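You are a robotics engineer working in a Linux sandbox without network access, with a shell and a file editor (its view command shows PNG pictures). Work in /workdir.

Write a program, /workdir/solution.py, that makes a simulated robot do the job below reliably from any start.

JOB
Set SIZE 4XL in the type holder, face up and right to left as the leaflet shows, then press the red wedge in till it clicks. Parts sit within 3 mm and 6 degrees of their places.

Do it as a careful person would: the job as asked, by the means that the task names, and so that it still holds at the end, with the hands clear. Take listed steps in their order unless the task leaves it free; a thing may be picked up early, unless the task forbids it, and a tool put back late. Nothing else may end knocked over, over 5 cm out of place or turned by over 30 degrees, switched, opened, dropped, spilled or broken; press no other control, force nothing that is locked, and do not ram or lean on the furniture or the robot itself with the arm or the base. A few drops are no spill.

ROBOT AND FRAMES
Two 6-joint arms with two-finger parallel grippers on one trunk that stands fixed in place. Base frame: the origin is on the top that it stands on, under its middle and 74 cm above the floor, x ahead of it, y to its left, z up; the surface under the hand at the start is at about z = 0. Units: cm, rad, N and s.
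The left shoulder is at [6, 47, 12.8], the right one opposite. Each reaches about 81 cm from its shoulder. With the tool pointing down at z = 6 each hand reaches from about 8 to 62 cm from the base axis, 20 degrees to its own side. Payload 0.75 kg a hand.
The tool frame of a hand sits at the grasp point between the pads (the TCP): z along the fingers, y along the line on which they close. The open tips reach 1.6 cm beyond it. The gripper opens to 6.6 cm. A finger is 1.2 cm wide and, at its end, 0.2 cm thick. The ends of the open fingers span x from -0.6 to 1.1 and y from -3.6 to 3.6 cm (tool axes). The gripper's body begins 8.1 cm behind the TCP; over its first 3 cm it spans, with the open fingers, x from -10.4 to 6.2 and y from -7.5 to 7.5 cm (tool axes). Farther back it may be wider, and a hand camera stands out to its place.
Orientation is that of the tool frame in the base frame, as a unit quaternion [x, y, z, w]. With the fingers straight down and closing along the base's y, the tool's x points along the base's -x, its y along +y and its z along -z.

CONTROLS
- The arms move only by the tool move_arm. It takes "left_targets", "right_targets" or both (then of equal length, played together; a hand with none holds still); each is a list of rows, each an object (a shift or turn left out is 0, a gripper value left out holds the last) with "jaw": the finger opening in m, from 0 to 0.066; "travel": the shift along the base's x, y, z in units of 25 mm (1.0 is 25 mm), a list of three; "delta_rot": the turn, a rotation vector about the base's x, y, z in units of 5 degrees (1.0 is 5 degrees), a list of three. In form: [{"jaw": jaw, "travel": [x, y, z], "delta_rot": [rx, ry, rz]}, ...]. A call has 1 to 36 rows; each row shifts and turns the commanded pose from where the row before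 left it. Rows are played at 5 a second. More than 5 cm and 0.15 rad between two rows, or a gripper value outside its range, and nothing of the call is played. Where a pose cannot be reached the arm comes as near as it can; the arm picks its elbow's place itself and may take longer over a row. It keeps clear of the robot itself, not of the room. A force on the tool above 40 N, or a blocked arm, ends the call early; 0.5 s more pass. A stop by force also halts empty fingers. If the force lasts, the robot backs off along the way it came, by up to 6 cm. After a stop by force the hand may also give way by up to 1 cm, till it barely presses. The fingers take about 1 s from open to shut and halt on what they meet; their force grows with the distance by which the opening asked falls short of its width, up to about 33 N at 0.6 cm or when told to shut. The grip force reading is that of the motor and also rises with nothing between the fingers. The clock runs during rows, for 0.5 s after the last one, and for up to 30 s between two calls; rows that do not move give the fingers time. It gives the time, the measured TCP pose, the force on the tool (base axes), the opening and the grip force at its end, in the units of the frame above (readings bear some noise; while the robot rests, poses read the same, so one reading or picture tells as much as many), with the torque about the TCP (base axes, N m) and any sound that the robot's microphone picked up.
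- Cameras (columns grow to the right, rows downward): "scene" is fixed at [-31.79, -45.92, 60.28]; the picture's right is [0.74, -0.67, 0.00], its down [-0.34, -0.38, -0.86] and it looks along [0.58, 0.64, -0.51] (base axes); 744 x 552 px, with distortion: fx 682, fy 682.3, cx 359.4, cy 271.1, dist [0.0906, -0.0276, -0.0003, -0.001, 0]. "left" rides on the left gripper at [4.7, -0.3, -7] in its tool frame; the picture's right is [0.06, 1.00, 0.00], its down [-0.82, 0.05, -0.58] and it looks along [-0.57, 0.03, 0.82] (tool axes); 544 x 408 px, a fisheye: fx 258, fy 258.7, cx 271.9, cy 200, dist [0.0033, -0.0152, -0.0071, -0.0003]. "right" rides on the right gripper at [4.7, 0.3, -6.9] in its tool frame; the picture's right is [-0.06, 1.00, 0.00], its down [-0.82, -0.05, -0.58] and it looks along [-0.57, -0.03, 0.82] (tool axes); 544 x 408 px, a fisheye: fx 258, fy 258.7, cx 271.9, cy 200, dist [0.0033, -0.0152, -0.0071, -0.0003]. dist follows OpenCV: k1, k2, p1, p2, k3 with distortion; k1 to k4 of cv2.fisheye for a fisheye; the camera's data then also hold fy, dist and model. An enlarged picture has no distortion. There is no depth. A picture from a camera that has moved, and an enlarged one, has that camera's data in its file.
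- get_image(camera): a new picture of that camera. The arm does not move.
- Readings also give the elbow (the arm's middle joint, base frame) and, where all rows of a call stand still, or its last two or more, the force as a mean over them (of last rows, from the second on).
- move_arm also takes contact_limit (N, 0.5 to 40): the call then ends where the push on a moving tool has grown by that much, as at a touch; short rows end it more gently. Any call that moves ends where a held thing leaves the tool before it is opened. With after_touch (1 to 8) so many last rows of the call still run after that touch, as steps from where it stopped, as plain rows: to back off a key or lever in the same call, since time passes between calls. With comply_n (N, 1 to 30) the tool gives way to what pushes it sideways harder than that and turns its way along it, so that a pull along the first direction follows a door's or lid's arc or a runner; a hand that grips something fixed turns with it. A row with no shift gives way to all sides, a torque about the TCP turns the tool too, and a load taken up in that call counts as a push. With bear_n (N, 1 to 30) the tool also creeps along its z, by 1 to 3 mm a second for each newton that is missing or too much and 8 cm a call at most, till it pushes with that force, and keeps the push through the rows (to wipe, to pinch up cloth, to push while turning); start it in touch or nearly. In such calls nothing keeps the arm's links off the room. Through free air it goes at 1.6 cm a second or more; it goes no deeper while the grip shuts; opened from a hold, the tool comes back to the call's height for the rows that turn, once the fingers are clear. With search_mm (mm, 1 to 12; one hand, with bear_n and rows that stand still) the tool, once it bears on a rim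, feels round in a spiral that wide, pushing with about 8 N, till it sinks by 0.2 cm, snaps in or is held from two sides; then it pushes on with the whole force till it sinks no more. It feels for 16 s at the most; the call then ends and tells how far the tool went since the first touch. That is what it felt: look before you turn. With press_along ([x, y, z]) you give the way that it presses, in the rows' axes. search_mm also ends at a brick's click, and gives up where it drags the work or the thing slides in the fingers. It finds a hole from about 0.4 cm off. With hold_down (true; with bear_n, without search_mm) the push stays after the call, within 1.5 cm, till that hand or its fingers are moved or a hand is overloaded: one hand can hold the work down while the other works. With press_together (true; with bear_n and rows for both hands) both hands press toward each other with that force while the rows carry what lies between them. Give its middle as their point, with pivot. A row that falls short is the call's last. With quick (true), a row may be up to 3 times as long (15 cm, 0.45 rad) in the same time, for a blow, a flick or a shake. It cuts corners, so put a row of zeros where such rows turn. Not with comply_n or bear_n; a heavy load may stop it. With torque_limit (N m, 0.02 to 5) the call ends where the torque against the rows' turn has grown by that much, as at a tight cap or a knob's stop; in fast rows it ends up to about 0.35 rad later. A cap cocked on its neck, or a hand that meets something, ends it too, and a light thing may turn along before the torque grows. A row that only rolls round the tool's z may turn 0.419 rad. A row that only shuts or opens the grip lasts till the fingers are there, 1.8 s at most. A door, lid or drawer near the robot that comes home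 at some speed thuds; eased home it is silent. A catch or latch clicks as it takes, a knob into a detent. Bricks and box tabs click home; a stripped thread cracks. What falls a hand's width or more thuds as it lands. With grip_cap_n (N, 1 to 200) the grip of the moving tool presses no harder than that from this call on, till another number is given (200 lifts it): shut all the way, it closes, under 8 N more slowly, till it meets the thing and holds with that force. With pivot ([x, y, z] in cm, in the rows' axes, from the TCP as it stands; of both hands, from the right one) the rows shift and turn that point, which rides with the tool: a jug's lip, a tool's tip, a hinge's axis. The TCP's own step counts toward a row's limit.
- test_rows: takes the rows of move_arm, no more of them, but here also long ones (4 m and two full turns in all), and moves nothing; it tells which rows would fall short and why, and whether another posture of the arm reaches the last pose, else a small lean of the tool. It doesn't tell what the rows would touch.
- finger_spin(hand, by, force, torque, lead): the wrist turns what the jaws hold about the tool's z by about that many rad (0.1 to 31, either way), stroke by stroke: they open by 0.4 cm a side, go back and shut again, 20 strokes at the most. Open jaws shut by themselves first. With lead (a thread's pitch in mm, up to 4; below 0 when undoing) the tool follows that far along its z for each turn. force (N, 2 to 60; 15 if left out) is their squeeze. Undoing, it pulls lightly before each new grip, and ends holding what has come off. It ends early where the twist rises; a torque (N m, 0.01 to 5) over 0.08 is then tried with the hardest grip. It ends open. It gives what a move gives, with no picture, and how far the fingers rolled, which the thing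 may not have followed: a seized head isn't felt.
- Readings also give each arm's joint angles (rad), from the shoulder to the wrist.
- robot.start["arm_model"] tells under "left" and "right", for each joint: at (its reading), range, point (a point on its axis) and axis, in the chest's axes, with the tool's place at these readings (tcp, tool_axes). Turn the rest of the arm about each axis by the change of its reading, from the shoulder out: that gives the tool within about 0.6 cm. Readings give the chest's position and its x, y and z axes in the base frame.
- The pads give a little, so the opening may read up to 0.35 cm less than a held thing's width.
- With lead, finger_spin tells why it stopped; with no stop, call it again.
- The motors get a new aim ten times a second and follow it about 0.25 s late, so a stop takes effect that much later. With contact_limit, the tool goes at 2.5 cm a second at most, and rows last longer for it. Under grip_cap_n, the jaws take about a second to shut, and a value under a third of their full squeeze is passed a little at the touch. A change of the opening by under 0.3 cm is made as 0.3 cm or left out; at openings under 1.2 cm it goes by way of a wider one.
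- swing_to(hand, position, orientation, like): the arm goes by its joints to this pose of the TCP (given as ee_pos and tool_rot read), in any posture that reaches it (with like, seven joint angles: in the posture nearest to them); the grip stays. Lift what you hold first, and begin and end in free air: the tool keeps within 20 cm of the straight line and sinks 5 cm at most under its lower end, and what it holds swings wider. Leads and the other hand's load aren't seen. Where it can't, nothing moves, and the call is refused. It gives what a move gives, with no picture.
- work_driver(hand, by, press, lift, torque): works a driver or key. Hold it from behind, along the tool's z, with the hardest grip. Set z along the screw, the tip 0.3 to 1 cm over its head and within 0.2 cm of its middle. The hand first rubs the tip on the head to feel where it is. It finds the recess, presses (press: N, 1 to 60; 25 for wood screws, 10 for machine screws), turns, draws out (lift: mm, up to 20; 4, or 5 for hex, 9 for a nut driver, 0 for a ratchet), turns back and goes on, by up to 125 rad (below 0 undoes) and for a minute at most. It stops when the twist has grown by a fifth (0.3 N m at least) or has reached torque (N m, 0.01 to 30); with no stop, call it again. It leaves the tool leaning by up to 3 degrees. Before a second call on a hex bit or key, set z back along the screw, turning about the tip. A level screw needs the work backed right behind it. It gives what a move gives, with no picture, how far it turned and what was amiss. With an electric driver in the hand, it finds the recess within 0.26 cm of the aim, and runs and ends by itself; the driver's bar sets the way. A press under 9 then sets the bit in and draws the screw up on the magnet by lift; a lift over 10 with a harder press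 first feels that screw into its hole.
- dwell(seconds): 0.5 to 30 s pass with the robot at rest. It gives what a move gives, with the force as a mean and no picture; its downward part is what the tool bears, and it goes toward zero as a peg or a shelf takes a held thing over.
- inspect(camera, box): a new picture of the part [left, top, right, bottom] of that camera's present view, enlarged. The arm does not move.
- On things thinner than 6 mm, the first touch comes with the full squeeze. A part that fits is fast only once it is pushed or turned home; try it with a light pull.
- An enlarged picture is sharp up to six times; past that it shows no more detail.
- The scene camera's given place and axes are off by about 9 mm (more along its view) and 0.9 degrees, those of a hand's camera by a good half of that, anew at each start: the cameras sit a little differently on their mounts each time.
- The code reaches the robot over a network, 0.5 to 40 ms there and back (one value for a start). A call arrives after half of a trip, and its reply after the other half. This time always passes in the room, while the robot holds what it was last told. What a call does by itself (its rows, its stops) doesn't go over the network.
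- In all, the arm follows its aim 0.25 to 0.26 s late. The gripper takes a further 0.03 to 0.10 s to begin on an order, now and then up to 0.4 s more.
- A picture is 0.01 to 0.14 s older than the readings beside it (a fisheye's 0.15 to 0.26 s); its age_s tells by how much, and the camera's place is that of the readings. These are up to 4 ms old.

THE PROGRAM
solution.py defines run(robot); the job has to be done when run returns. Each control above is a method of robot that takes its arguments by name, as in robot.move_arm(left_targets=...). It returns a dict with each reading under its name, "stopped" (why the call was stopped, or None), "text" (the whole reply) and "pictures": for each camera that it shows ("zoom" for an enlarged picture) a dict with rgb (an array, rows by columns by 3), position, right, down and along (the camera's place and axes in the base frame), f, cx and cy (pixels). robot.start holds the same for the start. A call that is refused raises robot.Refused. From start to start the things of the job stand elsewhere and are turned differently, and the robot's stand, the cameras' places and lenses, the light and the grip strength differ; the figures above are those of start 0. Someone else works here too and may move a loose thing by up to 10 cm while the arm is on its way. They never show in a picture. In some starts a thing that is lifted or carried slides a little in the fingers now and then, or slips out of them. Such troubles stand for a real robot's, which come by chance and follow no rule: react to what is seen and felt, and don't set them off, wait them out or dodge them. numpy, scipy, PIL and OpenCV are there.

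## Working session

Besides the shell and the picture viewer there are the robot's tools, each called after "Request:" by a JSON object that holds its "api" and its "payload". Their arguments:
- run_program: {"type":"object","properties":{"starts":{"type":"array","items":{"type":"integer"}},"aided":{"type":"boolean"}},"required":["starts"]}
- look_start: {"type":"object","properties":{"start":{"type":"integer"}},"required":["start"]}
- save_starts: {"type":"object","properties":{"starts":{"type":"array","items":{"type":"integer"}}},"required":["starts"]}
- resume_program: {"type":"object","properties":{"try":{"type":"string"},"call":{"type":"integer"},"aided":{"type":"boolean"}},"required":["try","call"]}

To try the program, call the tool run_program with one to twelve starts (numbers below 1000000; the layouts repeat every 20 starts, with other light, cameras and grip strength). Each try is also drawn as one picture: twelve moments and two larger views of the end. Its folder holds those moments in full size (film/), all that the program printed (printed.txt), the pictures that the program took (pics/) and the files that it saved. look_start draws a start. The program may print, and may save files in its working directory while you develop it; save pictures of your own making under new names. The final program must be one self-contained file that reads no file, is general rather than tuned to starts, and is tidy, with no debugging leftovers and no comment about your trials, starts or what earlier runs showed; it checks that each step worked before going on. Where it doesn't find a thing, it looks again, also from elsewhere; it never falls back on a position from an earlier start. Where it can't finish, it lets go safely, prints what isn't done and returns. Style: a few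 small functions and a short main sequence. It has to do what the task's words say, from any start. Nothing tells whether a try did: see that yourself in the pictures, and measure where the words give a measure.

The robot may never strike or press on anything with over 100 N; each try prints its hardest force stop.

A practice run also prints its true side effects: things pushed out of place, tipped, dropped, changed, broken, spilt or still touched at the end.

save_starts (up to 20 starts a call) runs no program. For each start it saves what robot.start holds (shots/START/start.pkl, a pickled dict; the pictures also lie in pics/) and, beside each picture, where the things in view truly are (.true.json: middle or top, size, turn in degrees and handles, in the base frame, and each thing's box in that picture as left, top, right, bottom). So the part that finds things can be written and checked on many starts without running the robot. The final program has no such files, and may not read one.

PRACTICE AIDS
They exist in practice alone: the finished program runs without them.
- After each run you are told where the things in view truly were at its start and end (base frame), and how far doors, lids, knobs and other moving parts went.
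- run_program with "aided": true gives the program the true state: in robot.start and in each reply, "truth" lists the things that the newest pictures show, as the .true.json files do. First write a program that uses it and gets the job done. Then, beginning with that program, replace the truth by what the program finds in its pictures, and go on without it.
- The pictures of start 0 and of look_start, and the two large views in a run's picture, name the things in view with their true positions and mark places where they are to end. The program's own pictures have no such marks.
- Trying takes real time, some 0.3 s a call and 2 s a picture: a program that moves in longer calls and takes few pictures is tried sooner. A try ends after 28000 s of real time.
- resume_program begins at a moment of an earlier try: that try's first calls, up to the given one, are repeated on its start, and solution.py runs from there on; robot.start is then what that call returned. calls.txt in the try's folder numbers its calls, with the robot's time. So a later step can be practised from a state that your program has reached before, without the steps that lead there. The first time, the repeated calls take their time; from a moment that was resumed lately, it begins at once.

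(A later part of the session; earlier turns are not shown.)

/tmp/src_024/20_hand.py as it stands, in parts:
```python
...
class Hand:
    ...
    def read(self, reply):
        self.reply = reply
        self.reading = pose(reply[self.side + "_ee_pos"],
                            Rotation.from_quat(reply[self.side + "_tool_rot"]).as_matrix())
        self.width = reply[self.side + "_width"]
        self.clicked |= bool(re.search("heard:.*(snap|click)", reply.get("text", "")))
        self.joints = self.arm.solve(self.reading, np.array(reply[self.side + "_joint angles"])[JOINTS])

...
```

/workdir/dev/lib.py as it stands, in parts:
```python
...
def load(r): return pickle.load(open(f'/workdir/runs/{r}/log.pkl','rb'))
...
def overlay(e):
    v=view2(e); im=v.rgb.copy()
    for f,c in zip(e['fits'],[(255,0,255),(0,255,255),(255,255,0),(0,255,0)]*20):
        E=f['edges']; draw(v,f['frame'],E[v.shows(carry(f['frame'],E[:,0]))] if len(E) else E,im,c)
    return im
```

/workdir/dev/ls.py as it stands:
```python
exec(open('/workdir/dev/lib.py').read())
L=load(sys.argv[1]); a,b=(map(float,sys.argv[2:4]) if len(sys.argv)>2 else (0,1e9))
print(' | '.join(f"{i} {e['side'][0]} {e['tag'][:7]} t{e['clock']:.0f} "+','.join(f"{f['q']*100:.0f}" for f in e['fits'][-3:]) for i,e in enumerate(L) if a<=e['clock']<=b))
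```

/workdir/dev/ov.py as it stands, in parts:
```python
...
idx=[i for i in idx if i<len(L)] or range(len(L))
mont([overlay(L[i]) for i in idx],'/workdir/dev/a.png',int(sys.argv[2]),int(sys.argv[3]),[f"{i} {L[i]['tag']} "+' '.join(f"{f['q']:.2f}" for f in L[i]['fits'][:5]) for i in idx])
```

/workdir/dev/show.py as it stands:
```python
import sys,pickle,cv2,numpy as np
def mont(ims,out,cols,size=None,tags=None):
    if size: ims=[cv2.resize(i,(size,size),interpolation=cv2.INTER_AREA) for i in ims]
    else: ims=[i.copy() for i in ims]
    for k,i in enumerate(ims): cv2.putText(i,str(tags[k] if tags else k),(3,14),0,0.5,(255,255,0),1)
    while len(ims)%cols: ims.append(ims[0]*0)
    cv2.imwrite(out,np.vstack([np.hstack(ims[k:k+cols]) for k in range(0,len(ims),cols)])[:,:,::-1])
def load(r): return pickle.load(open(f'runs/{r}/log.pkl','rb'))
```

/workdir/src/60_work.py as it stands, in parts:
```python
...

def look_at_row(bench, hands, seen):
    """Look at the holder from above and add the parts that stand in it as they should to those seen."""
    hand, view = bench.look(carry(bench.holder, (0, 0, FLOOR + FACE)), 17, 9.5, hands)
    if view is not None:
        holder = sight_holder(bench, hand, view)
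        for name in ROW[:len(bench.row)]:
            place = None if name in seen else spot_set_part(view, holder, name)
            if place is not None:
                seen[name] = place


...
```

Request:
{"api": "run_program", "payload": {"starts": [0,5,8,15]}}

```text
start 0: the program ran to its end; ended at 771 s after 494 calls; force stops 0; side effects: none; picture: runs/024_start0/film.png
truly, at the start (base frame, cm): letter s type middle [33.0, -24.3, 1.2], turned -104.0 degrees; letter i type middle [42.0, 26.6, 1.2], turned -101.0 degrees; letter z type middle [18.9, -9.3, 1.2], turned 29.0 degrees; letter e type middle [39.5, 36.1, 1.2], turned 9.0 degrees; blank type middle [39.4, 30.0, 1.0], turned 103.0 degrees; figure four type middle [37.5, -11.5, 1.2], turned 95.0 degrees; letter x type middle [17.9, 35.4, 2.4], turned -108.0 degrees; letter l type middle [28.7, -14.0, 1.2], turned -75.0 degrees; locking wedge middle [15.7, 9.7, 2.0], turned -42.0 degrees; letter t type middle [32.5, -8.3, 2.4], turned -90.0 degrees; type stick middle [32.5, -12.5, 0.9], turned -90.0 degrees; type stick middle [23.0, -12.5, 0.9], turned -90.0 degrees; type stick middle [32.5, 30.5, 0.9], turned -90.0 degrees; sample label middle [39.0, 9.0, 0.1], turned -87.0 degrees; letter m type middle [16.6, 31.4, 2.4], turned -108.0 degrees; type stick middle [16.6, 31.4, 0.9], turned -108.0 degrees
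truly, at the end (base frame, cm): letter s type middle [28.5, 4.1, 5.8], turned -90.0 degrees; letter i type middle [28.5, 5.1, 5.8], turned 90.0 degrees; letter z type middle [28.5, 6.1, 5.8], turned -90.0 degrees; letter e type middle [28.5, 7.3, 5.8], turned -90.0 degrees; blank type middle [28.5, 8.3, 5.6], turned -89.0 degrees; figure four type middle [28.5, 9.4, 5.8], turned -89.0 degrees; letter x type middle [28.5, 10.8, 5.8], turned 91.0 degrees; letter l type middle [28.5, 12.1, 5.8], turned -90.0 degrees; locking wedge middle [28.5, 13.7, 6.6], turned 90.0 degrees; letter m type middle [16.6, 31.4, 2.4], turned -108.0 degrees; press ram middle [32.0, -44.8, 5.8], turned -90.0 degrees; type stick middle [16.6, 31.4, 0.9], turned -108.0 degrees; edge guide middle [22.2, -43.0, 1.0], turned 0.0 degrees; type stick middle [32.5, 30.5, 0.9], turned -90.0 degrees; parts block middle [32.0, -44.8, 1.8], turned -90.0 degrees; pivot pin middle [32.0, -49.3, 2.8], turned -90.0 degrees
The row is set and the wedge has clicked. @771 p145

start 5: the program ran to its end; ended at 976 s after 637 calls; force stops 0; side effects: none; picture: runs/024_start5/film.png
truly, at the start (base frame, cm): letter s type middle [37.0, -34.2, 1.2], turned -56.0 degrees; letter i type middle [30.4, 6.4, 1.2], turned 95.0 degrees; letter z type middle [15.3, -12.0, 1.2], turned -131.0 degrees; letter e type middle [33.0, 22.1, 1.2], turned 122.0 degrees; blank type middle [30.2, 18.1, 0.5], turned -159.0 degrees; figure four type middle [35.0, -29.2, 1.2], turned -108.0 degrees; letter x type middle [21.8, 26.5, 1.2], turned 43.0 degrees; letter l type middle [22.9, -27.2, 1.2], turned -156.0 degrees; locking wedge middle [20.8, 2.6, 2.0], turned 81.0 degrees; type leaflet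 middle [48.3, 4.6, 13.3], turned -92.0 degrees; type stick middle [25.9, 15.6, 0.9], turned -73.0 degrees; letter t type middle [27.5, -23.3, 2.4], turned -90.0 degrees; letter m type middle [18.0, 15.5, 2.4], turned -90.0 degrees; sample label middle [34.0, -6.0, 0.1], turned -87.0 degrees; type stick middle [18.0, 15.5, 0.9], turned -90.0 degrees; type stick middle [27.5, -27.5, 0.9], turned -90.0 degrees
truly, at the end (base frame, cm): letter s type middle [23.5, -10.9, 5.8], turned -90.0 degrees; letter i type middle [23.5, -9.9, 5.8], turned 90.0 degrees; letter z type middle [23.5, -8.9, 5.8], turned 90.0 degrees; letter e type middle [23.5, -7.7, 5.8], turned -90.0 degrees; blank type middle [23.5, -6.7, 5.6], turned 90.0 degrees; figure four type middle [23.5, -5.5, 5.8], turned -90.0 degrees; letter x type middle [23.5, -4.2, 5.8], turned -91.0 degrees; letter l type middle [23.5, -2.8, 5.8], turned -90.0 degrees; locking wedge middle [23.5, -1.3, 6.6], turned -90.0 degrees; letter t type middle [27.5, -23.3, 2.4], turned -90.0 degrees; type stick middle [27.5, -27.5, 0.9], turned -90.0 degrees; type stick middle [14.8, -19.9, 0.9], turned -76.0 degrees; letter m type middle [18.0, 15.5, 2.4], turned -90.0 degrees; type stick middle [18.0, 15.5, 0.9], turned -90.0 degrees; type stick middle [25.9, 15.6, 0.9], turned -73.0 degrees; lower die middle [27.0, -55.3, 3.7], turned -90.0 degrees
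S: the holder does not show clearly @128 p25
S: the holder does not show clearly @138 p27
S: the holder does not show clearly @148 p29
S: the holder does not show clearly @158 p31
S: the holder does not show clearly @168 p33
S: the holder does not show clearly @177 p35
S: the holder does not show clearly @188 p37
wedge: it is not where it was @878 p171
The row is set and the wedge has clicked. @976 p189

start 8: the program ran to its end; ended at 1501 s after 904 calls; force stops 7, the hardest at 48 N; side effects: none; picture: runs/024_start8/film.png
truly, at the start (base frame, cm): letter s type middle [32.8, -23.5, 1.2], turned -141.0 degrees; letter i type middle [32.8, 19.4, 0.9], turned -98.0 degrees; letter z type middle [28.8, -3.8, 1.2], turned -74.0 degrees; letter e type middle [33.3, 37.2, 1.2], turned -116.0 degrees; blank type middle [32.8, 31.8, 1.0], turned 141.0 degrees; figure four type middle [35.4, -17.6, 2.4], turned 91.0 degrees; letter x type middle [20.2, 28.6, 1.2], turned 9.0 degrees; letter l type middle [21.1, -12.3, 1.2], turned 142.0 degrees; locking wedge middle [27.0, 19.6, 2.0], turned -34.0 degrees; letter t type middle [36.7, -8.3, 2.4], turned -98.0 degrees; type stick middle [36.1, -12.4, 0.9], turned -98.0 degrees; type stick middle [28.0, -12.5, 0.9], turned -90.0 degrees; sample label middle [44.0, 9.0, 0.1], turned -87.0 degrees; type stick middle [37.5, 30.5, 0.9], turned -90.0 degrees; type leaflet middle [60.9, 10.8, 13.3], turned -94.0 degrees; letter m type middle [19.6, 20.7, 2.4], turned -112.0 degrees
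truly, at the end (base frame, cm): letter s type middle [33.5, 4.1, 5.8], turned -90.0 degrees; letter i type middle [33.5, 5.1, 5.8], turned 90.0 degrees; letter z type middle [33.5, 6.2, 5.8], turned 90.0 degrees; letter e type middle [33.5, 7.4, 5.8], turned -90.0 degrees; blank type middle [32.8, 31.8, 1.0], turned 141.0 degrees; figure four type middle [35.4, -17.6, 2.4], turned 91.0 degrees; letter x type middle [20.2, 28.6, 1.2], turned 9.0 degrees; letter l type middle [21.1, -12.3, 1.2], turned 142.0 degrees; locking wedge middle [27.0, 19.6, 2.0], turned -34.0 degrees; letter m type middle [19.6, 20.7, 2.4], turned -112.0 degrees; lower die middle [37.0, -40.3, 3.7], turned -90.0 degrees; edge guide middle [27.2, -43.0, 1.0], turned 0.0 degrees; type stick middle [19.6, 20.7, 0.9], turned -112.0 degrees; type stick middle [37.5, 30.5, 0.9], turned -90.0 degrees; thumb nut middle [27.0, -50.5, 1.2], turned -90.0 degrees; parts block middle [37.0, -44.8, 1.8], turned -90.0 degrees
blank: stopped in row 8 (right hand): the force on the tool passed its limit at 48 N (the d one @892 p149
blank: stopped in row 8 (left hand): the arm was blocked (hand on something outside); the d one @960 p155
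blank: stopped in row 8 (right hand): the force on the tool passed its limit at 46 N (the  one @1005 p162
blank: stopped in row 8 (left hand): the arm was blocked (hand on something outside); the  one @1073 p168
blank: stopped in row 8 (right hand): the force on the tool passed its limit at 46 N (the  one @1120 p175
blank: stopped in row 3 (right hand): the force on the tool passed its limit at 40 N (the  one @1165 p182
blank: stopped in row 8 (left hand): the arm was blocked (hand on something outside); the  one @1234 p188
blank: stopped in row 8 (right hand): the force on the tool passed its limit at 45 N (the  one @1279 p195
blank: stopped in row 8 (right hand): the force on the tool passed its limit at 48 N (the  one @1331 p202
blank: stopped in row 8 (left hand): the arm was blocked (hand on something outside); the  one @1400 p208
blank: stopped in row 8 (left hand): the arm was blocked (hand on something outside); the  one @1456 p213
blank: stopped in row 3 (right hand): the force on the tool passed its limit at 46 N (the  one @1490 p220
Stopped: too many tries with blank @1495 p220
Not seen in place: blank, 4, X, L, wedge @1501 p220

start 15: the program ran to its end; ended at 836 s after 571 calls; force stops 0; side effects: none; picture: runs/024_start15/film.png
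truly, at the start (base frame, cm): letter s type middle [22.6, -27.7, 1.2], turned 59.0 degrees; letter i type middle [32.8, 18.6, 1.2], turned -115.0 degrees; letter z type middle [16.7, -13.5, 1.2], turned -13.0 degrees; letter e type middle [20.6, 32.2, 1.2], turned -172.0 degrees; blank type middle [31.4, 23.5, 1.0], turned -16.0 degrees; figure four type middle [36.0, -19.9, 1.2], turned -106.0 degrees; letter x type middle [10.5, 27.8, 1.2], turned 156.0 degrees; letter l type middle [6.2, -17.9, 2.5], turned 97.0 degrees; locking wedge middle [9.5, 11.8, 2.0], turned 64.0 degrees; letter t type middle [27.5, -18.3, 2.4], turned -90.0 degrees; type leaflet middle [48.5, 8.2, 13.3], turned -90.0 degrees; sample label middle [34.0, -1.0, 0.1], turned -87.0 degrees; type stick middle [27.5, 20.5, 0.9], turned -90.0 degrees; type stick middle [27.5, -22.5, 0.9], turned -90.0 degrees; letter m type middle [11.2, 22.0, 2.4], turned -117.0 degrees; type stick middle [7.0, -15.9, 0.9], turned -112.0 degrees
truly, at the end (base frame, cm): letter s type middle [23.5, -5.9, 5.8], turned -90.0 degrees; letter i type middle [23.5, -4.9, 5.8], turned 90.0 degrees; letter z type middle [23.5, -3.9, 5.8], turned -90.0 degrees; letter e type middle [23.5, -2.7, 5.8], turned -90.0 degrees; blank type middle [23.5, -1.7, 5.6], turned 90.0 degrees; figure four type middle [23.5, -0.6, 5.8], turned -90.0 degrees; letter x type middle [23.5, 0.8, 5.8], turned 90.0 degrees; letter l type middle [23.5, 2.0, 5.8], turned -90.0 degrees; locking wedge middle [23.5, 3.7, 6.6], turned 90.0 degrees; lower die middle [27.0, -50.3, 3.7], turned -90.0 degrees; letter m type middle [11.2, 22.0, 2.4], turned -117.0 degrees; type stick middle [27.5, -22.5, 0.9], turned -90.0 degrees; type stick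 middle [27.5, 20.5, 0.9], turned -90.0 degrees; letter t type middle [27.5, -18.3, 2.4], turned -90.0 degrees; press ram middle [27.0, -54.8, 5.8], turned -90.0 degrees; type stick middle [18.4, -20.1, 0.9], turned -58.0 degrees
4: the holder does not show clearly @441 p90
4: the holder does not show clearly @452 p92
4: the holder does not show clearly @461 p94
4: the holder does not show clearly @471 p96
wedge: it is not where it was @699 p136
wedge: it is not where it was @715 p139
wedge: it did not click @800 p158
The row is set and the wedge has clicked. @836 p165
```

```bash
cd /workdir; export OMP_NUM_THREADS=1; cat > dev/m.py <<'EOF'
exec(open('/workdir/dev/lib.py').read())
# m.py cols size run:idx,idx ...   (best fit of each picture only)
ims=[];tags=[]
for a in sys.argv[3:]:
    r,ii=a.split(':'); L=load(r.replace('s','_start'))
    for i in map(int,ii.split(',')):
        e=L[i]; f=dict(e); fits=e['fits']
        if fits: f['fits']=[fits[-1]] if e['tag'] in('examine',) else sorted(fits,key=lambda f:-f['q'])[:1] if len(fits[0]['edges'])>250 and e['tag']!='look_at_row' else fits[-4:]
        ims.append(overlay(f)); tags.append(f"{r}:{i} {e['tag'][:9]} "+' '.join(f"{x['q']*100:.0f}" for x in f['fits']))
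mont(ims,'/workdir/dev/a.png',int(sys.argv[1]),int(sys.argv[2]),tags)
EOF
python dev/ls.py 024_start8 800 965; echo; python dev/ls.py 024_start15 660 840; echo;  python dev/ls.py 024_start5 850 900; echo; tail -5 runs/024_start15/detail.txt; python dev/m.py 4 400 024s5:24,26,38 024s15:89,97 024s8:143,144,145
```

```text
132 l look_at t812 100,100,99 | 133 l examine t817 86 | 134 l examine t817 98,62 | 135 l measure t823 100 | 136 l measure t828 89 | 137 l measure t829 91 | 138 l measure t832 87 | 139 l holder_ t838 94,94 | 140 l holder_ t840 61 | 141 l measure t840 80 | 142 l holder_ t845 73 | 143 l measure t845 81 | 144 l look_at t860 100,99,98 | 145 r examine t873 81,67,100 | 146 r examine t873 95,95 | 147 r examine t873 100,67 | 148 r measure t888 100 | 149 l examine t912 87,68,98 | 150 l examine t912 94,93 | 151 l examine t912 95,58 | 152 l measure t924 87 | 153 l measure t941 72 | 154 l measure t958 70

130 l examine t669 96,96 | 131 l examine t669  | 132 l measure t680 88 | 133 l pick t680  | 134 l measure t692 63 | 135 l measure t699 46 | 136 l examine t705 72,70 | 137 l examine t705  | 138 l measure t715 50 | 139 l examine t721 95,97 | 140 l examine t721  | 141 l measure t738 89 | 142 l pick t738  | 143 l measure t740 94 | 144 l measure t744 84 | 145 l measure t747 80 | 146 l measure t750 85 | 147 l holder_ t756 91,99 | 148 l holder_ t759 95 | 149 l measure t759 74,75 | 150 l holder_ t763 94 | 151 l measure t763 80 | 152 l holder_ t771 90 | 153 l measure t771 79 | 154 l holder_ t777 93 | 155 l measure t777 77,77 | 156 l holder_ t783 94 | 157 l measure t783 83 | 158 l measure t804 46,74 | 159 l holder_ t808 100,100 | 160 l holder_ t811 95 | 161 l measure t811 69,71 | 162 l holder_ t816 91 | 163 l measure t816 79 | 164 l look_at t828 100,100,77

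164 l examine t852 82,91 | 165 l examine t852 44,36,38 | 166 l examine t852  | 167 r examine t866 94,94 | 168 r examine t866 86,78,68 | 169 r examine t866  | 170 r measure t878 46 | 171 l examine t896 98,98 | 172 l examine t896 73,36,36 | 173 l examine t896 

 miss [ 0.03  0.09 -0.04]
wedge left steps 0 tip [ 0.   -0.11  1.65] z [-0.  0. -1.] cam -1.0 H0.99 s95 s94 [-0.25 -0.07 -0.05] s90 [0.13 0.02 0.02] s93 [-0.15  0.   -0.1 ] s94 [-0.13 -0.01  0.09] slid [-0.18  0.05  1.36] down [ 0.05 -0.2   0.03]wedge: it did not click @800 p158

wedge left steps 0 tip [-0.   -0.15  1.6 ] z [ 0.01 -0.02 -1.  ] cam -1.0 H1.00 s95 s91 [-0.05 -0.04 -0.03] slid [-0.18 -0.    1.36] down [ 0.03 -0.1   0.  ] H0.98 S100 -0.01 I100 0.01 Z99 0.01 E100 0.02 497 0.04 X100 0.05 L100 0.05 w77 [ 0.03 -0.02 -0.  ] @828 p165
The row is set and the wedge has clicked. @836 p165
```

View /workdir/dev/a.png

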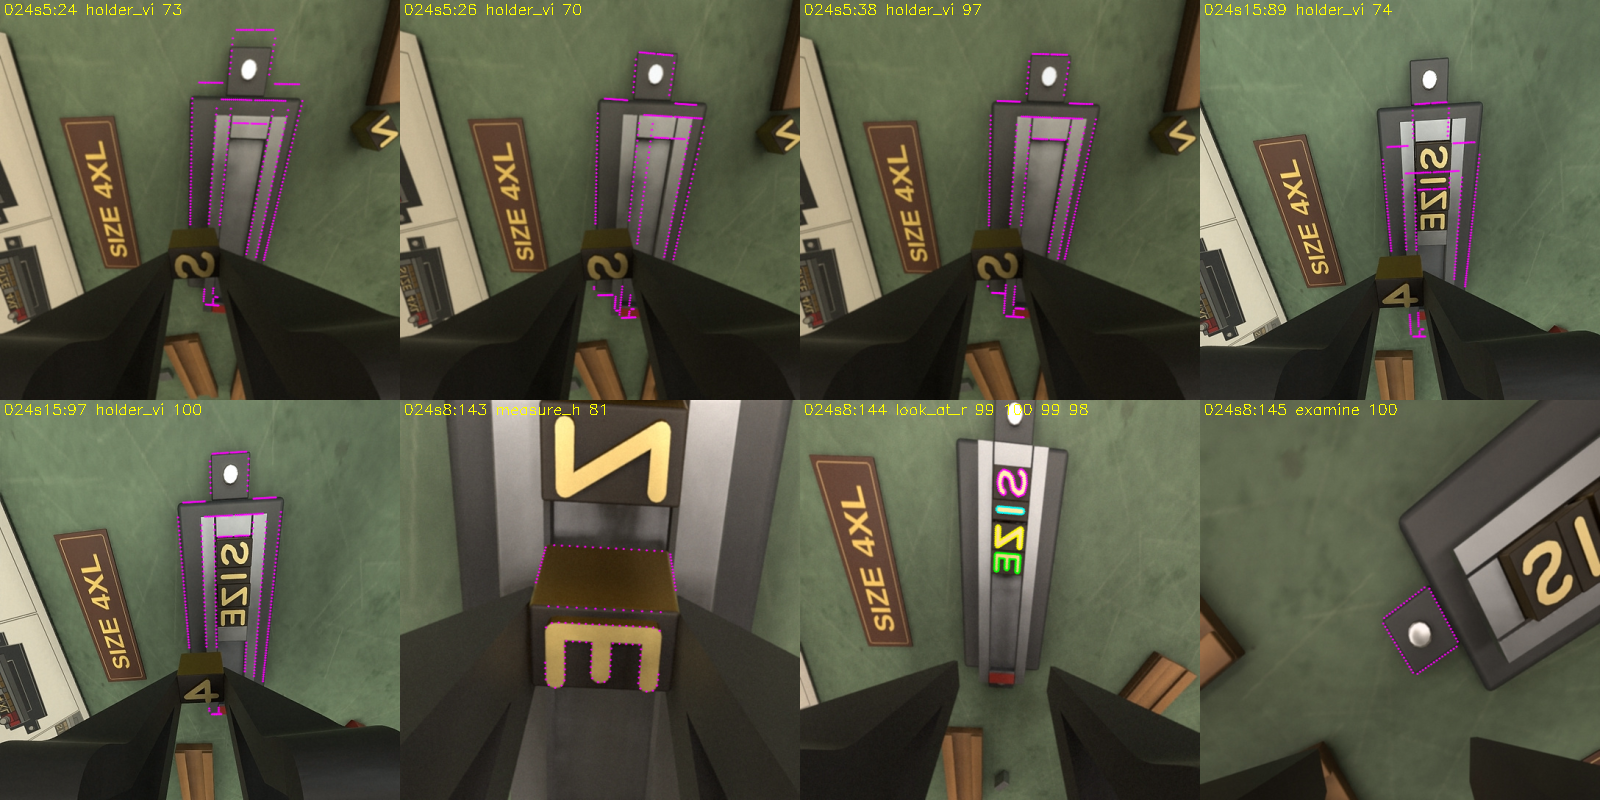

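```bash
cd /workdir; export OMP_NUM_THREADS=1; awk '$0 ~ /(78[3-9]|79[0-9]|80[0-4]|81[6-9]|82[0-3])\.[0-9]/' runs/024_start15/calls.txt | cut -c1-170 | tail -22;  python dev/m.py 4 400 024s15:130,132,134,135,136,138,157,158 024s5:167,168,170,174
```

```text
539 783.0 s inspect
540 784.2 s move_arm
541 787.3 s move_arm
542 790.4 s move_arm
543 793.5 s move_arm
544 796.6 s move_arm
545 799.8 s move_arm
546 800.7 s move_arm
547 801.6 s move_arm
548 802.5 s move_arm
549 804.4 s move_arm
550 804.5 s inspect
562 816.9 s move_arm
563 820.1 s move_arm
564 823.2 s move_arm
```

View /workdir/dev/a.png

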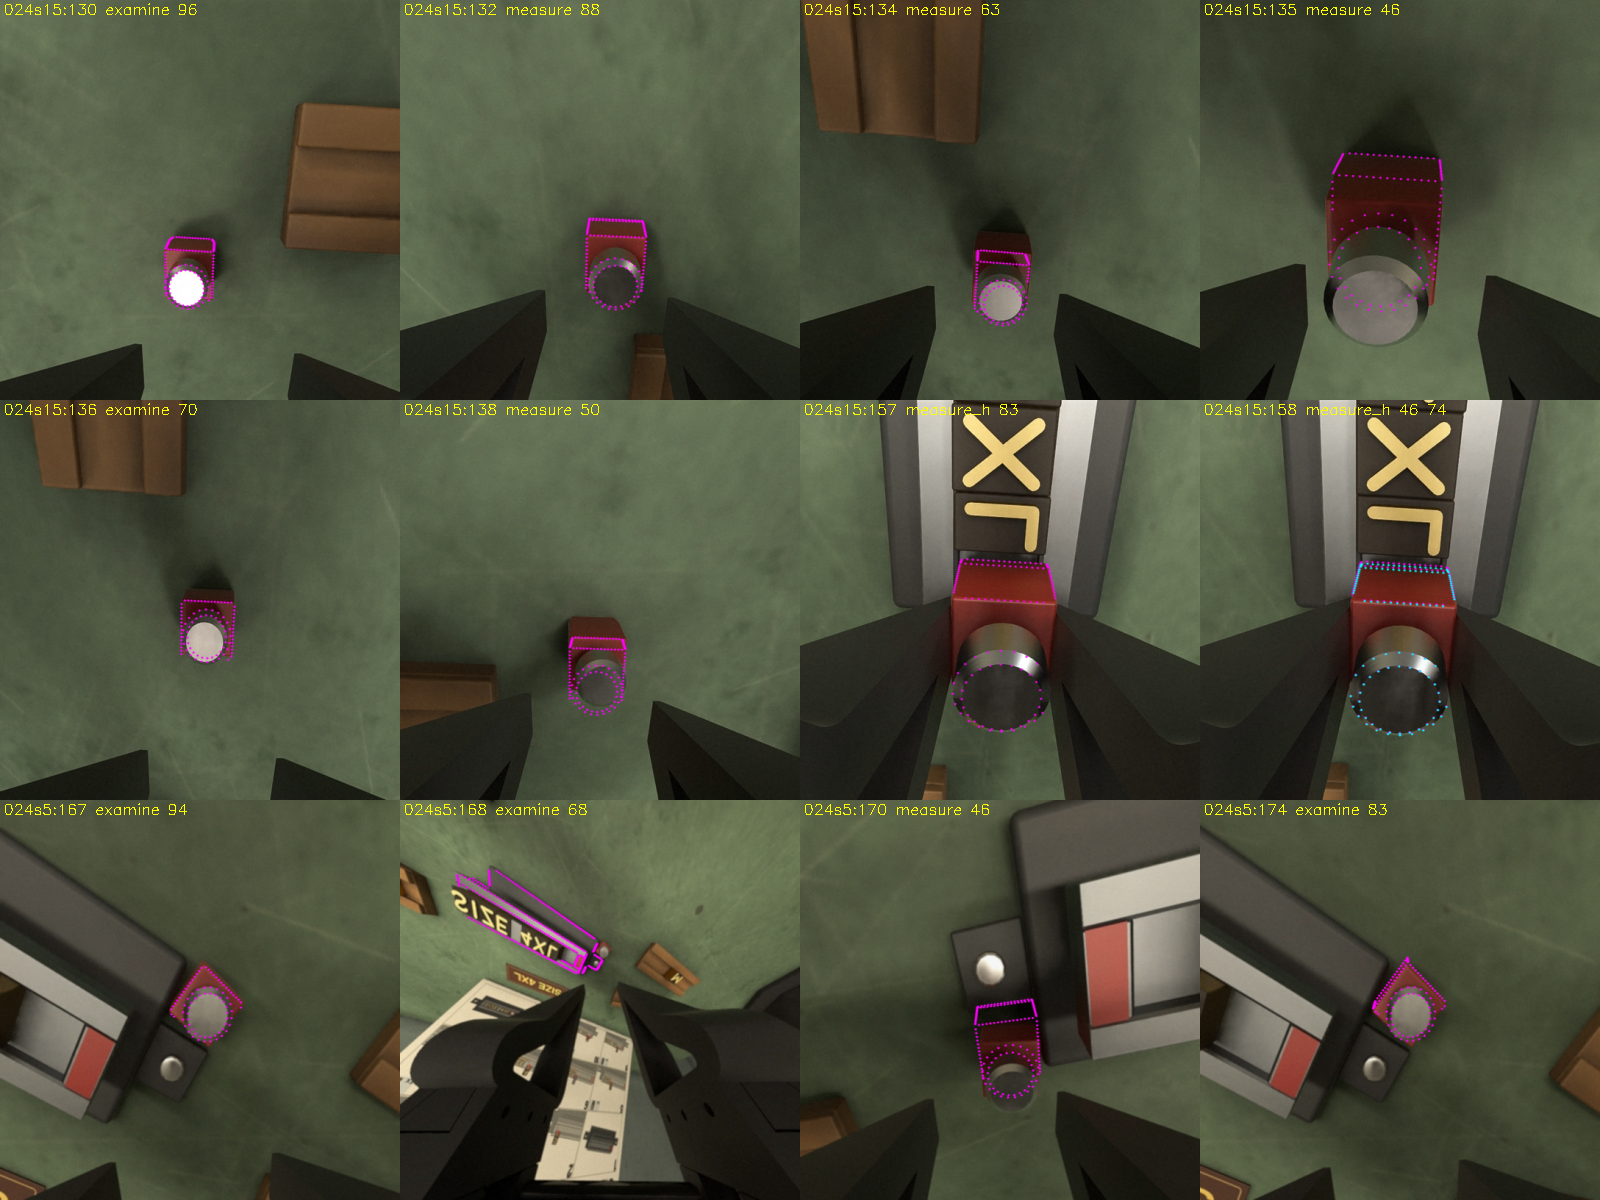

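```bash
cd /workdir; ls; wc -l src/*.py; cat src/10_geo.py src/20_hand.py
```

```text
detail.txt
dev
pics
runs
shots
solution.py
src
start0
   72 src/10_geo.py
  192 src/20_hand.py
  145 src/30_view.py
  143 src/40_parts.py
  194 src/45_spot.py
  267 src/50_plan.py
  364 src/60_work.py
 1377 total
"""Sets SIZE 4XL in the type holder and locks it with the red wedge.

Lengths are in cm, angles in rad unless named otherwise; poses are 4 x 4 matrices.
A part's frame sits at the middle of its foot: x is the letter's up, y runs along
the row, z is up. The holder's frame sits on the table under its middle.
The arms read their pose well only relative to nearby poses, so every fine move
is planned from a picture that the same hand has just taken.
"""
import collections
import contextlib
import functools
import itertools
import re

import cv2
import numpy as np
from scipy.spatial.transform import Rotation


# ---------------------------------------------------------------- geometry

def pose(place=(0, 0, 0), turn=(0, 0, 0)):
    """Pose from a place and a rotation vector or matrix."""
    turn = np.array(turn, float)
    result = np.eye(4)
    result[:3, :3] = turn if turn.ndim == 2 else cv2.Rodrigues(turn)[0]
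    result[:3, 3] = place
    return result


def turned(x=0, y=0, z=0):
    """Pure rotation from a rotation vector in degrees."""
    return pose(turn=np.radians([x, y, z]))


def inverse(frame):
    return pose(-frame[:3, :3].T @ frame[:3, 3], frame[:3, :3].T)


def carry(frame, points):
    return np.asarray(points, float) @ frame[:3, :3].T + frame[:3, 3]


def offset(start, end):
    """Shift and rotation vector, in the base's axes, that lead from one pose to another."""
    turn = cv2.Rodrigues(end[:3, :3] @ start[:3, :3].T)[0]
    return np.r_[end[:3, 3] - start[:3, 3], turn.ravel()]


def raised(frame, height):
    return pose((0, 0, height)) @ frame


def tilt(frame):
    """The angle between a frame's z and the vertical, in degrees."""
    return np.degrees(np.arccos(np.clip(frame[2, 2], -1, 1)))


def levelled(frame):
    """A pose with its most upright axis made vertical, unless that leans too far for a thing that rests flat."""
    steepest = np.argmax(np.abs(frame[2, :3]))
    turn = np.cross(frame[:3, steepest], (0, 0, np.sign(frame[2, steepest])))
    return frame if np.linalg.norm(turn) > 0.17 else pose(frame[:3, 3], pose(turn=turn)[:3, :3] @ frame[:3, :3])


def unit(vectors):
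    return vectors / np.linalg.norm(vectors, axis=-1, keepdims=True)


class Trouble(Exception):
    """A step did not work."""


# ---------------------------------------------------------------- the arms

JOINTS = [0, 1, 3, 4, 5, 6]
FRICTION_PLAY = np.array([3, 13, 5, 1, 4, 2]) / 1000    # how far a joint trails its aim
BACK_OFF = np.array([12, 28, 24, 20, 22, 16]) / 1000    # enough to unstick each joint
STILL = {"travel": [0, 0, 0]}
DOWN = turned(y=180)


def camera_pose(picture):
    axes = Rotation.from_matrix(np.transpose([picture["right"], picture["down"], picture["along"]]))
    return pose(picture["position"], axes.as_matrix())


class Arm:
    """The geometry of one arm."""

    def __init__(self, model, chest, sign):
        self.sign = sign
        self.zero = np.array(model["at"])[JOINTS]
        self.limits = np.array(model["range"])[JOINTS]
        self.pivots = np.array(model["point"])[JOINTS] + chest
        self.axes = unit(np.array(model["axis"])[JOINTS])
        self.zero_tool = pose(model["tcp"] + chest, np.transpose(model["tool_axes"]))

    def forward(self, joints):
        """Tool pose and Jacobian."""
        frame, axes, pivots = np.eye(4), [], []
        for axis, pivot, angle in zip(self.axes, self.pivots, joints - self.zero):
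            axes.append(frame[:3, :3] @ axis)
            pivots.append(carry(frame, pivot))
            turn = cv2.Rodrigues(axis * angle)[0]
            frame = frame @ pose(pivot - turn @ pivot, turn)
        frame = frame @ self.zero_tool
        return frame, np.c_[np.cross(axes, frame[:3, 3] - np.array(pivots)), axes].T

    def solve(self, tool, joints):
        """The joint angles nearest to the given ones that give a tool pose, or come closest."""
        for _ in range(25):
            frame, jacobian = self.forward(joints)
            error = offset(frame, tool)
            if np.abs(error).max() < 1e-4:
                break
            step = np.linalg.solve(jacobian.T @ jacobian + 1e-6 * np.eye(6), jacobian.T @ error)
            joints = joints + step / max(1, np.abs(step).max() / 0.5)
        return joints

    def posture(self, tool, spare=1):
        """Elbow-up joint angles for a tool pose, or None if it is out of reach, with room to spare."""
        wrist = carry(tool, (0, 0, -20)) - self.pivots[1]
        if not 17 + 3 * spare < np.linalg.norm(wrist) < 60.3 - 1.6 * spare:
            return None
        bearing = np.arctan2(wrist[1], wrist[0])
        roll = (np.arctan2(-tool[0, 1], tool[1, 1]) - bearing + np.pi) % (2 * np.pi) - np.pi
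        joints = self.solve(tool, np.array([-self.sign * bearing, 0.2, 1.3, 0, 1.6, self.sign * roll]))
        joints[5] = (joints[5] + np.pi) % (2 * np.pi) - np.pi
        inside = np.minimum(joints - self.limits[:, 0], self.limits[:, 1] - joints).min() > 0.02 + 0.18 * spare
        reached = np.abs(offset(self.forward(joints)[0], tool)).max() < 0.01
        return joints if inside and reached and abs(joints[3]) < 1.5 - 0.2 * spare else None


class Hand:
    """A gripper with its camera and arm. tool is its reading, corrected by the tilt that the camera has seen."""

    def __init__(self, robot, side):
        self.robot, self.side = robot, side
        self.sign = 1 if side == "left" else -1
        self.arm = Arm(robot.start["arm_model"][side], np.array(robot.start["chest position"]), self.sign)
        self.play = np.zeros(6)
        self.skew = np.eye(3)      # from the orientation as read to the true one
        self.mount = np.eye(4)     # correction of the camera's place, in the tool frame
        self.held = None           # pose of the part that it holds, in the tool frame
        self.clicked = False
        self.read(robot.start)
        self.fisheye = robot.start["pictures"][side]
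        self.lens = inverse(self.reading) @ camera_pose(self.fisheye)

    def read(self, reply):
        self.reply = reply
        self.reading = pose(reply[self.side + "_ee_pos"],
                            Rotation.from_quat(reply[self.side + "_tool_rot"]).as_matrix())
        self.width = reply[self.side + "_width"]
        self.clicked |= bool(re.search("heard:.*(snap|click)", reply.get("text", "")))
        self.joints = self.arm.solve(self.reading, np.array(reply[self.side + "_joint angles"])[JOINTS])

    @property
    def tool(self):
        return pose(self.reading[:3, 3], self.skew @ self.reading[:3, :3])

    def as_read(self, tool):
        return pose(tool[:3, 3], self.skew.T @ tool[:3, :3])

    def level(self, frame):
        """Learn the tilt from a thing that has just been seen resting flat on some side. Returns its pose anew."""
        relative = inverse(self.tool) @ frame
        self.skew = pose(turn=offset(frame, levelled(frame))[3:])[:3, :3] @ self.skew
        return self.tool @ relative

    def ask(self, control, **arguments):
        try:
            return control(**arguments)
        except self.robot.Refused as refusal:
            raise Trouble(refusal) from None

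    def play_rows(self, rows, **options):
        self.read(self.ask(self.robot.move_arm, **{self.side + "_targets": rows}, **options))
        if self.reply["stopped"] or options:
            self.play = np.zeros(6)
        if self.reply["stopped"] and "search_mm" not in options:
            raise Trouble(self.reply["stopped"])

    def follow(self, path):
        """Play a list of joint angles, with each joint's aim led by its friction."""
        joints = self.joints
        aim, rows = self.arm.forward(joints + self.play)[0], []
        for goal in path:
            self.play = np.clip(self.play + 4 * (goal - joints), -FRICTION_PLAY, FRICTION_PLAY)
            joints, last, aim = goal, aim, self.arm.forward(goal + self.play)[0]
            step = offset(last, aim)
            parts = int(max(np.linalg.norm(step[:3]) / 4.5, np.linalg.norm(step[3:]) / 0.14)) + 1
            rows += parts * [{"travel": list(step[:3] / 2.5 / parts), "delta_rot": list(np.degrees(step[3:]) / 5 / parts)}]
        rows.append(STILL)
        for first in range(0, len(rows), 36):
            self.play_rows(rows[first:first + 36])

    def move(self, tool, pace=2.5):
        """Move the TCP along a straight line, by about pace per row."""
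        tool = self.as_read(tool)
        near = np.linalg.norm(offset(self.reading, tool) / [10, 10, 10, .3, .3, .3]) < 1
        goal = self.arm.solve(tool, self.joints) if near else self.arm.posture(tool, spare=0)
        if goal is None:
            raise Trouble("a pose is out of reach")
        shift = tool[:3, 3] - self.reading[:3, 3]
        count = int(max(np.linalg.norm(shift) / pace, np.abs(goal - self.joints)[3:].sum() / 0.1)) + 1
        path = []
        for share in np.arange(1, count + 1) / count:
            joints = self.joints + share * (goal - self.joints)
            turn = self.arm.forward(joints)[0][:3, :3]
            path.append(self.arm.solve(pose(self.reading[:3, 3] + share * shift, turn), joints))
        self.follow(path)

    def shift(self, by, pace=2.5):
        self.move(pose(by) @ self.tool, pace)

    def settle(self, tool, within, tries=8):
        """Come to rest within the given distances (tool axes) of a pose in free air.

        Joints stick, so each try backs all of them off and comes in the same way,
        from above, with the aim corrected by the last miss.
        """
        jacobian = self.arm.forward(self.joints)[1]
        up = np.sign(np.linalg.solve(jacobian, [0, 0, 1, 0, 0, 0]))
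        against = -np.sign(jacobian[:2, 0] @ jacobian[:2, 3])
        back = BACK_OFF * [1, up[1], up[2], against, up[4], 1]
        for attempt in range(tries):
            miss = offset(self.reading, self.as_read(tool))
            miss[3:] *= np.abs(miss[3:]) > 0.008
            if attempt and (np.abs(miss[:3] @ tool[:3, :3]) < within).all() and np.abs(miss[3:]).max() < 0.02:
                return
            miss *= 1 if attempt < 2 else 0.75
            aim = pose(self.reading[:3, 3] + miss[:3], pose(turn=miss[3:])[:3, :3] @ self.reading[:3, :3])
            goal = self.arm.solve(aim, self.joints)
            self.follow([(self.joints + goal + back) / 2] + [goal + back * share for share in (1, 1, .75, .5, .25, 0)])

    def jaw(self, width):
        self.play_rows([{"jaw": width / 100}, STILL])

    def bear_down(self, force):
        """Creep down till the tool bears on something with about that force."""
        for _ in range(4):
            height = self.reading[2, 3]
            self.play_rows([STILL] * 13, bear_n=force, press_along=[0, 0, -1])
            if height - self.reading[2, 3] < 0.25:
                return

    def feel_for_hole(self):
        self.play_rows([STILL] * 10, bear_n=5, press_along=[0, 0, -1], search_mm=4)

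    def picture(self, point, radius):
        """An enlarged view of a ball round a point."""
        camera = self.tool @ self.mount @ self.lens
        x, y, z = carry(inverse(camera), point)
        aside, f = np.hypot(x, y) + 1e-9, self.fisheye["f"]
        half = np.clip(f * np.arctan2(radius, np.hypot(aside, z)), 40, 170)
        middle = f * np.arctan2(aside, z) * np.array([x, y]) / aside + [self.fisheye["cx"], self.fisheye["cy"]]
        middle = np.clip(middle, half, np.array(self.fisheye["rgb"].shape[1::-1]) - half)
        frame = [int(edge) for edge in (*middle - half, *middle + half)]
        view = View(self.ask(self.robot.inspect, camera=self.side, box=frame)["pictures"]["zoom"], camera)
        for side in (1, -1):
            view.hide(carry(self.tool, finger_corners(side, self.width, 5)))
        return view
```

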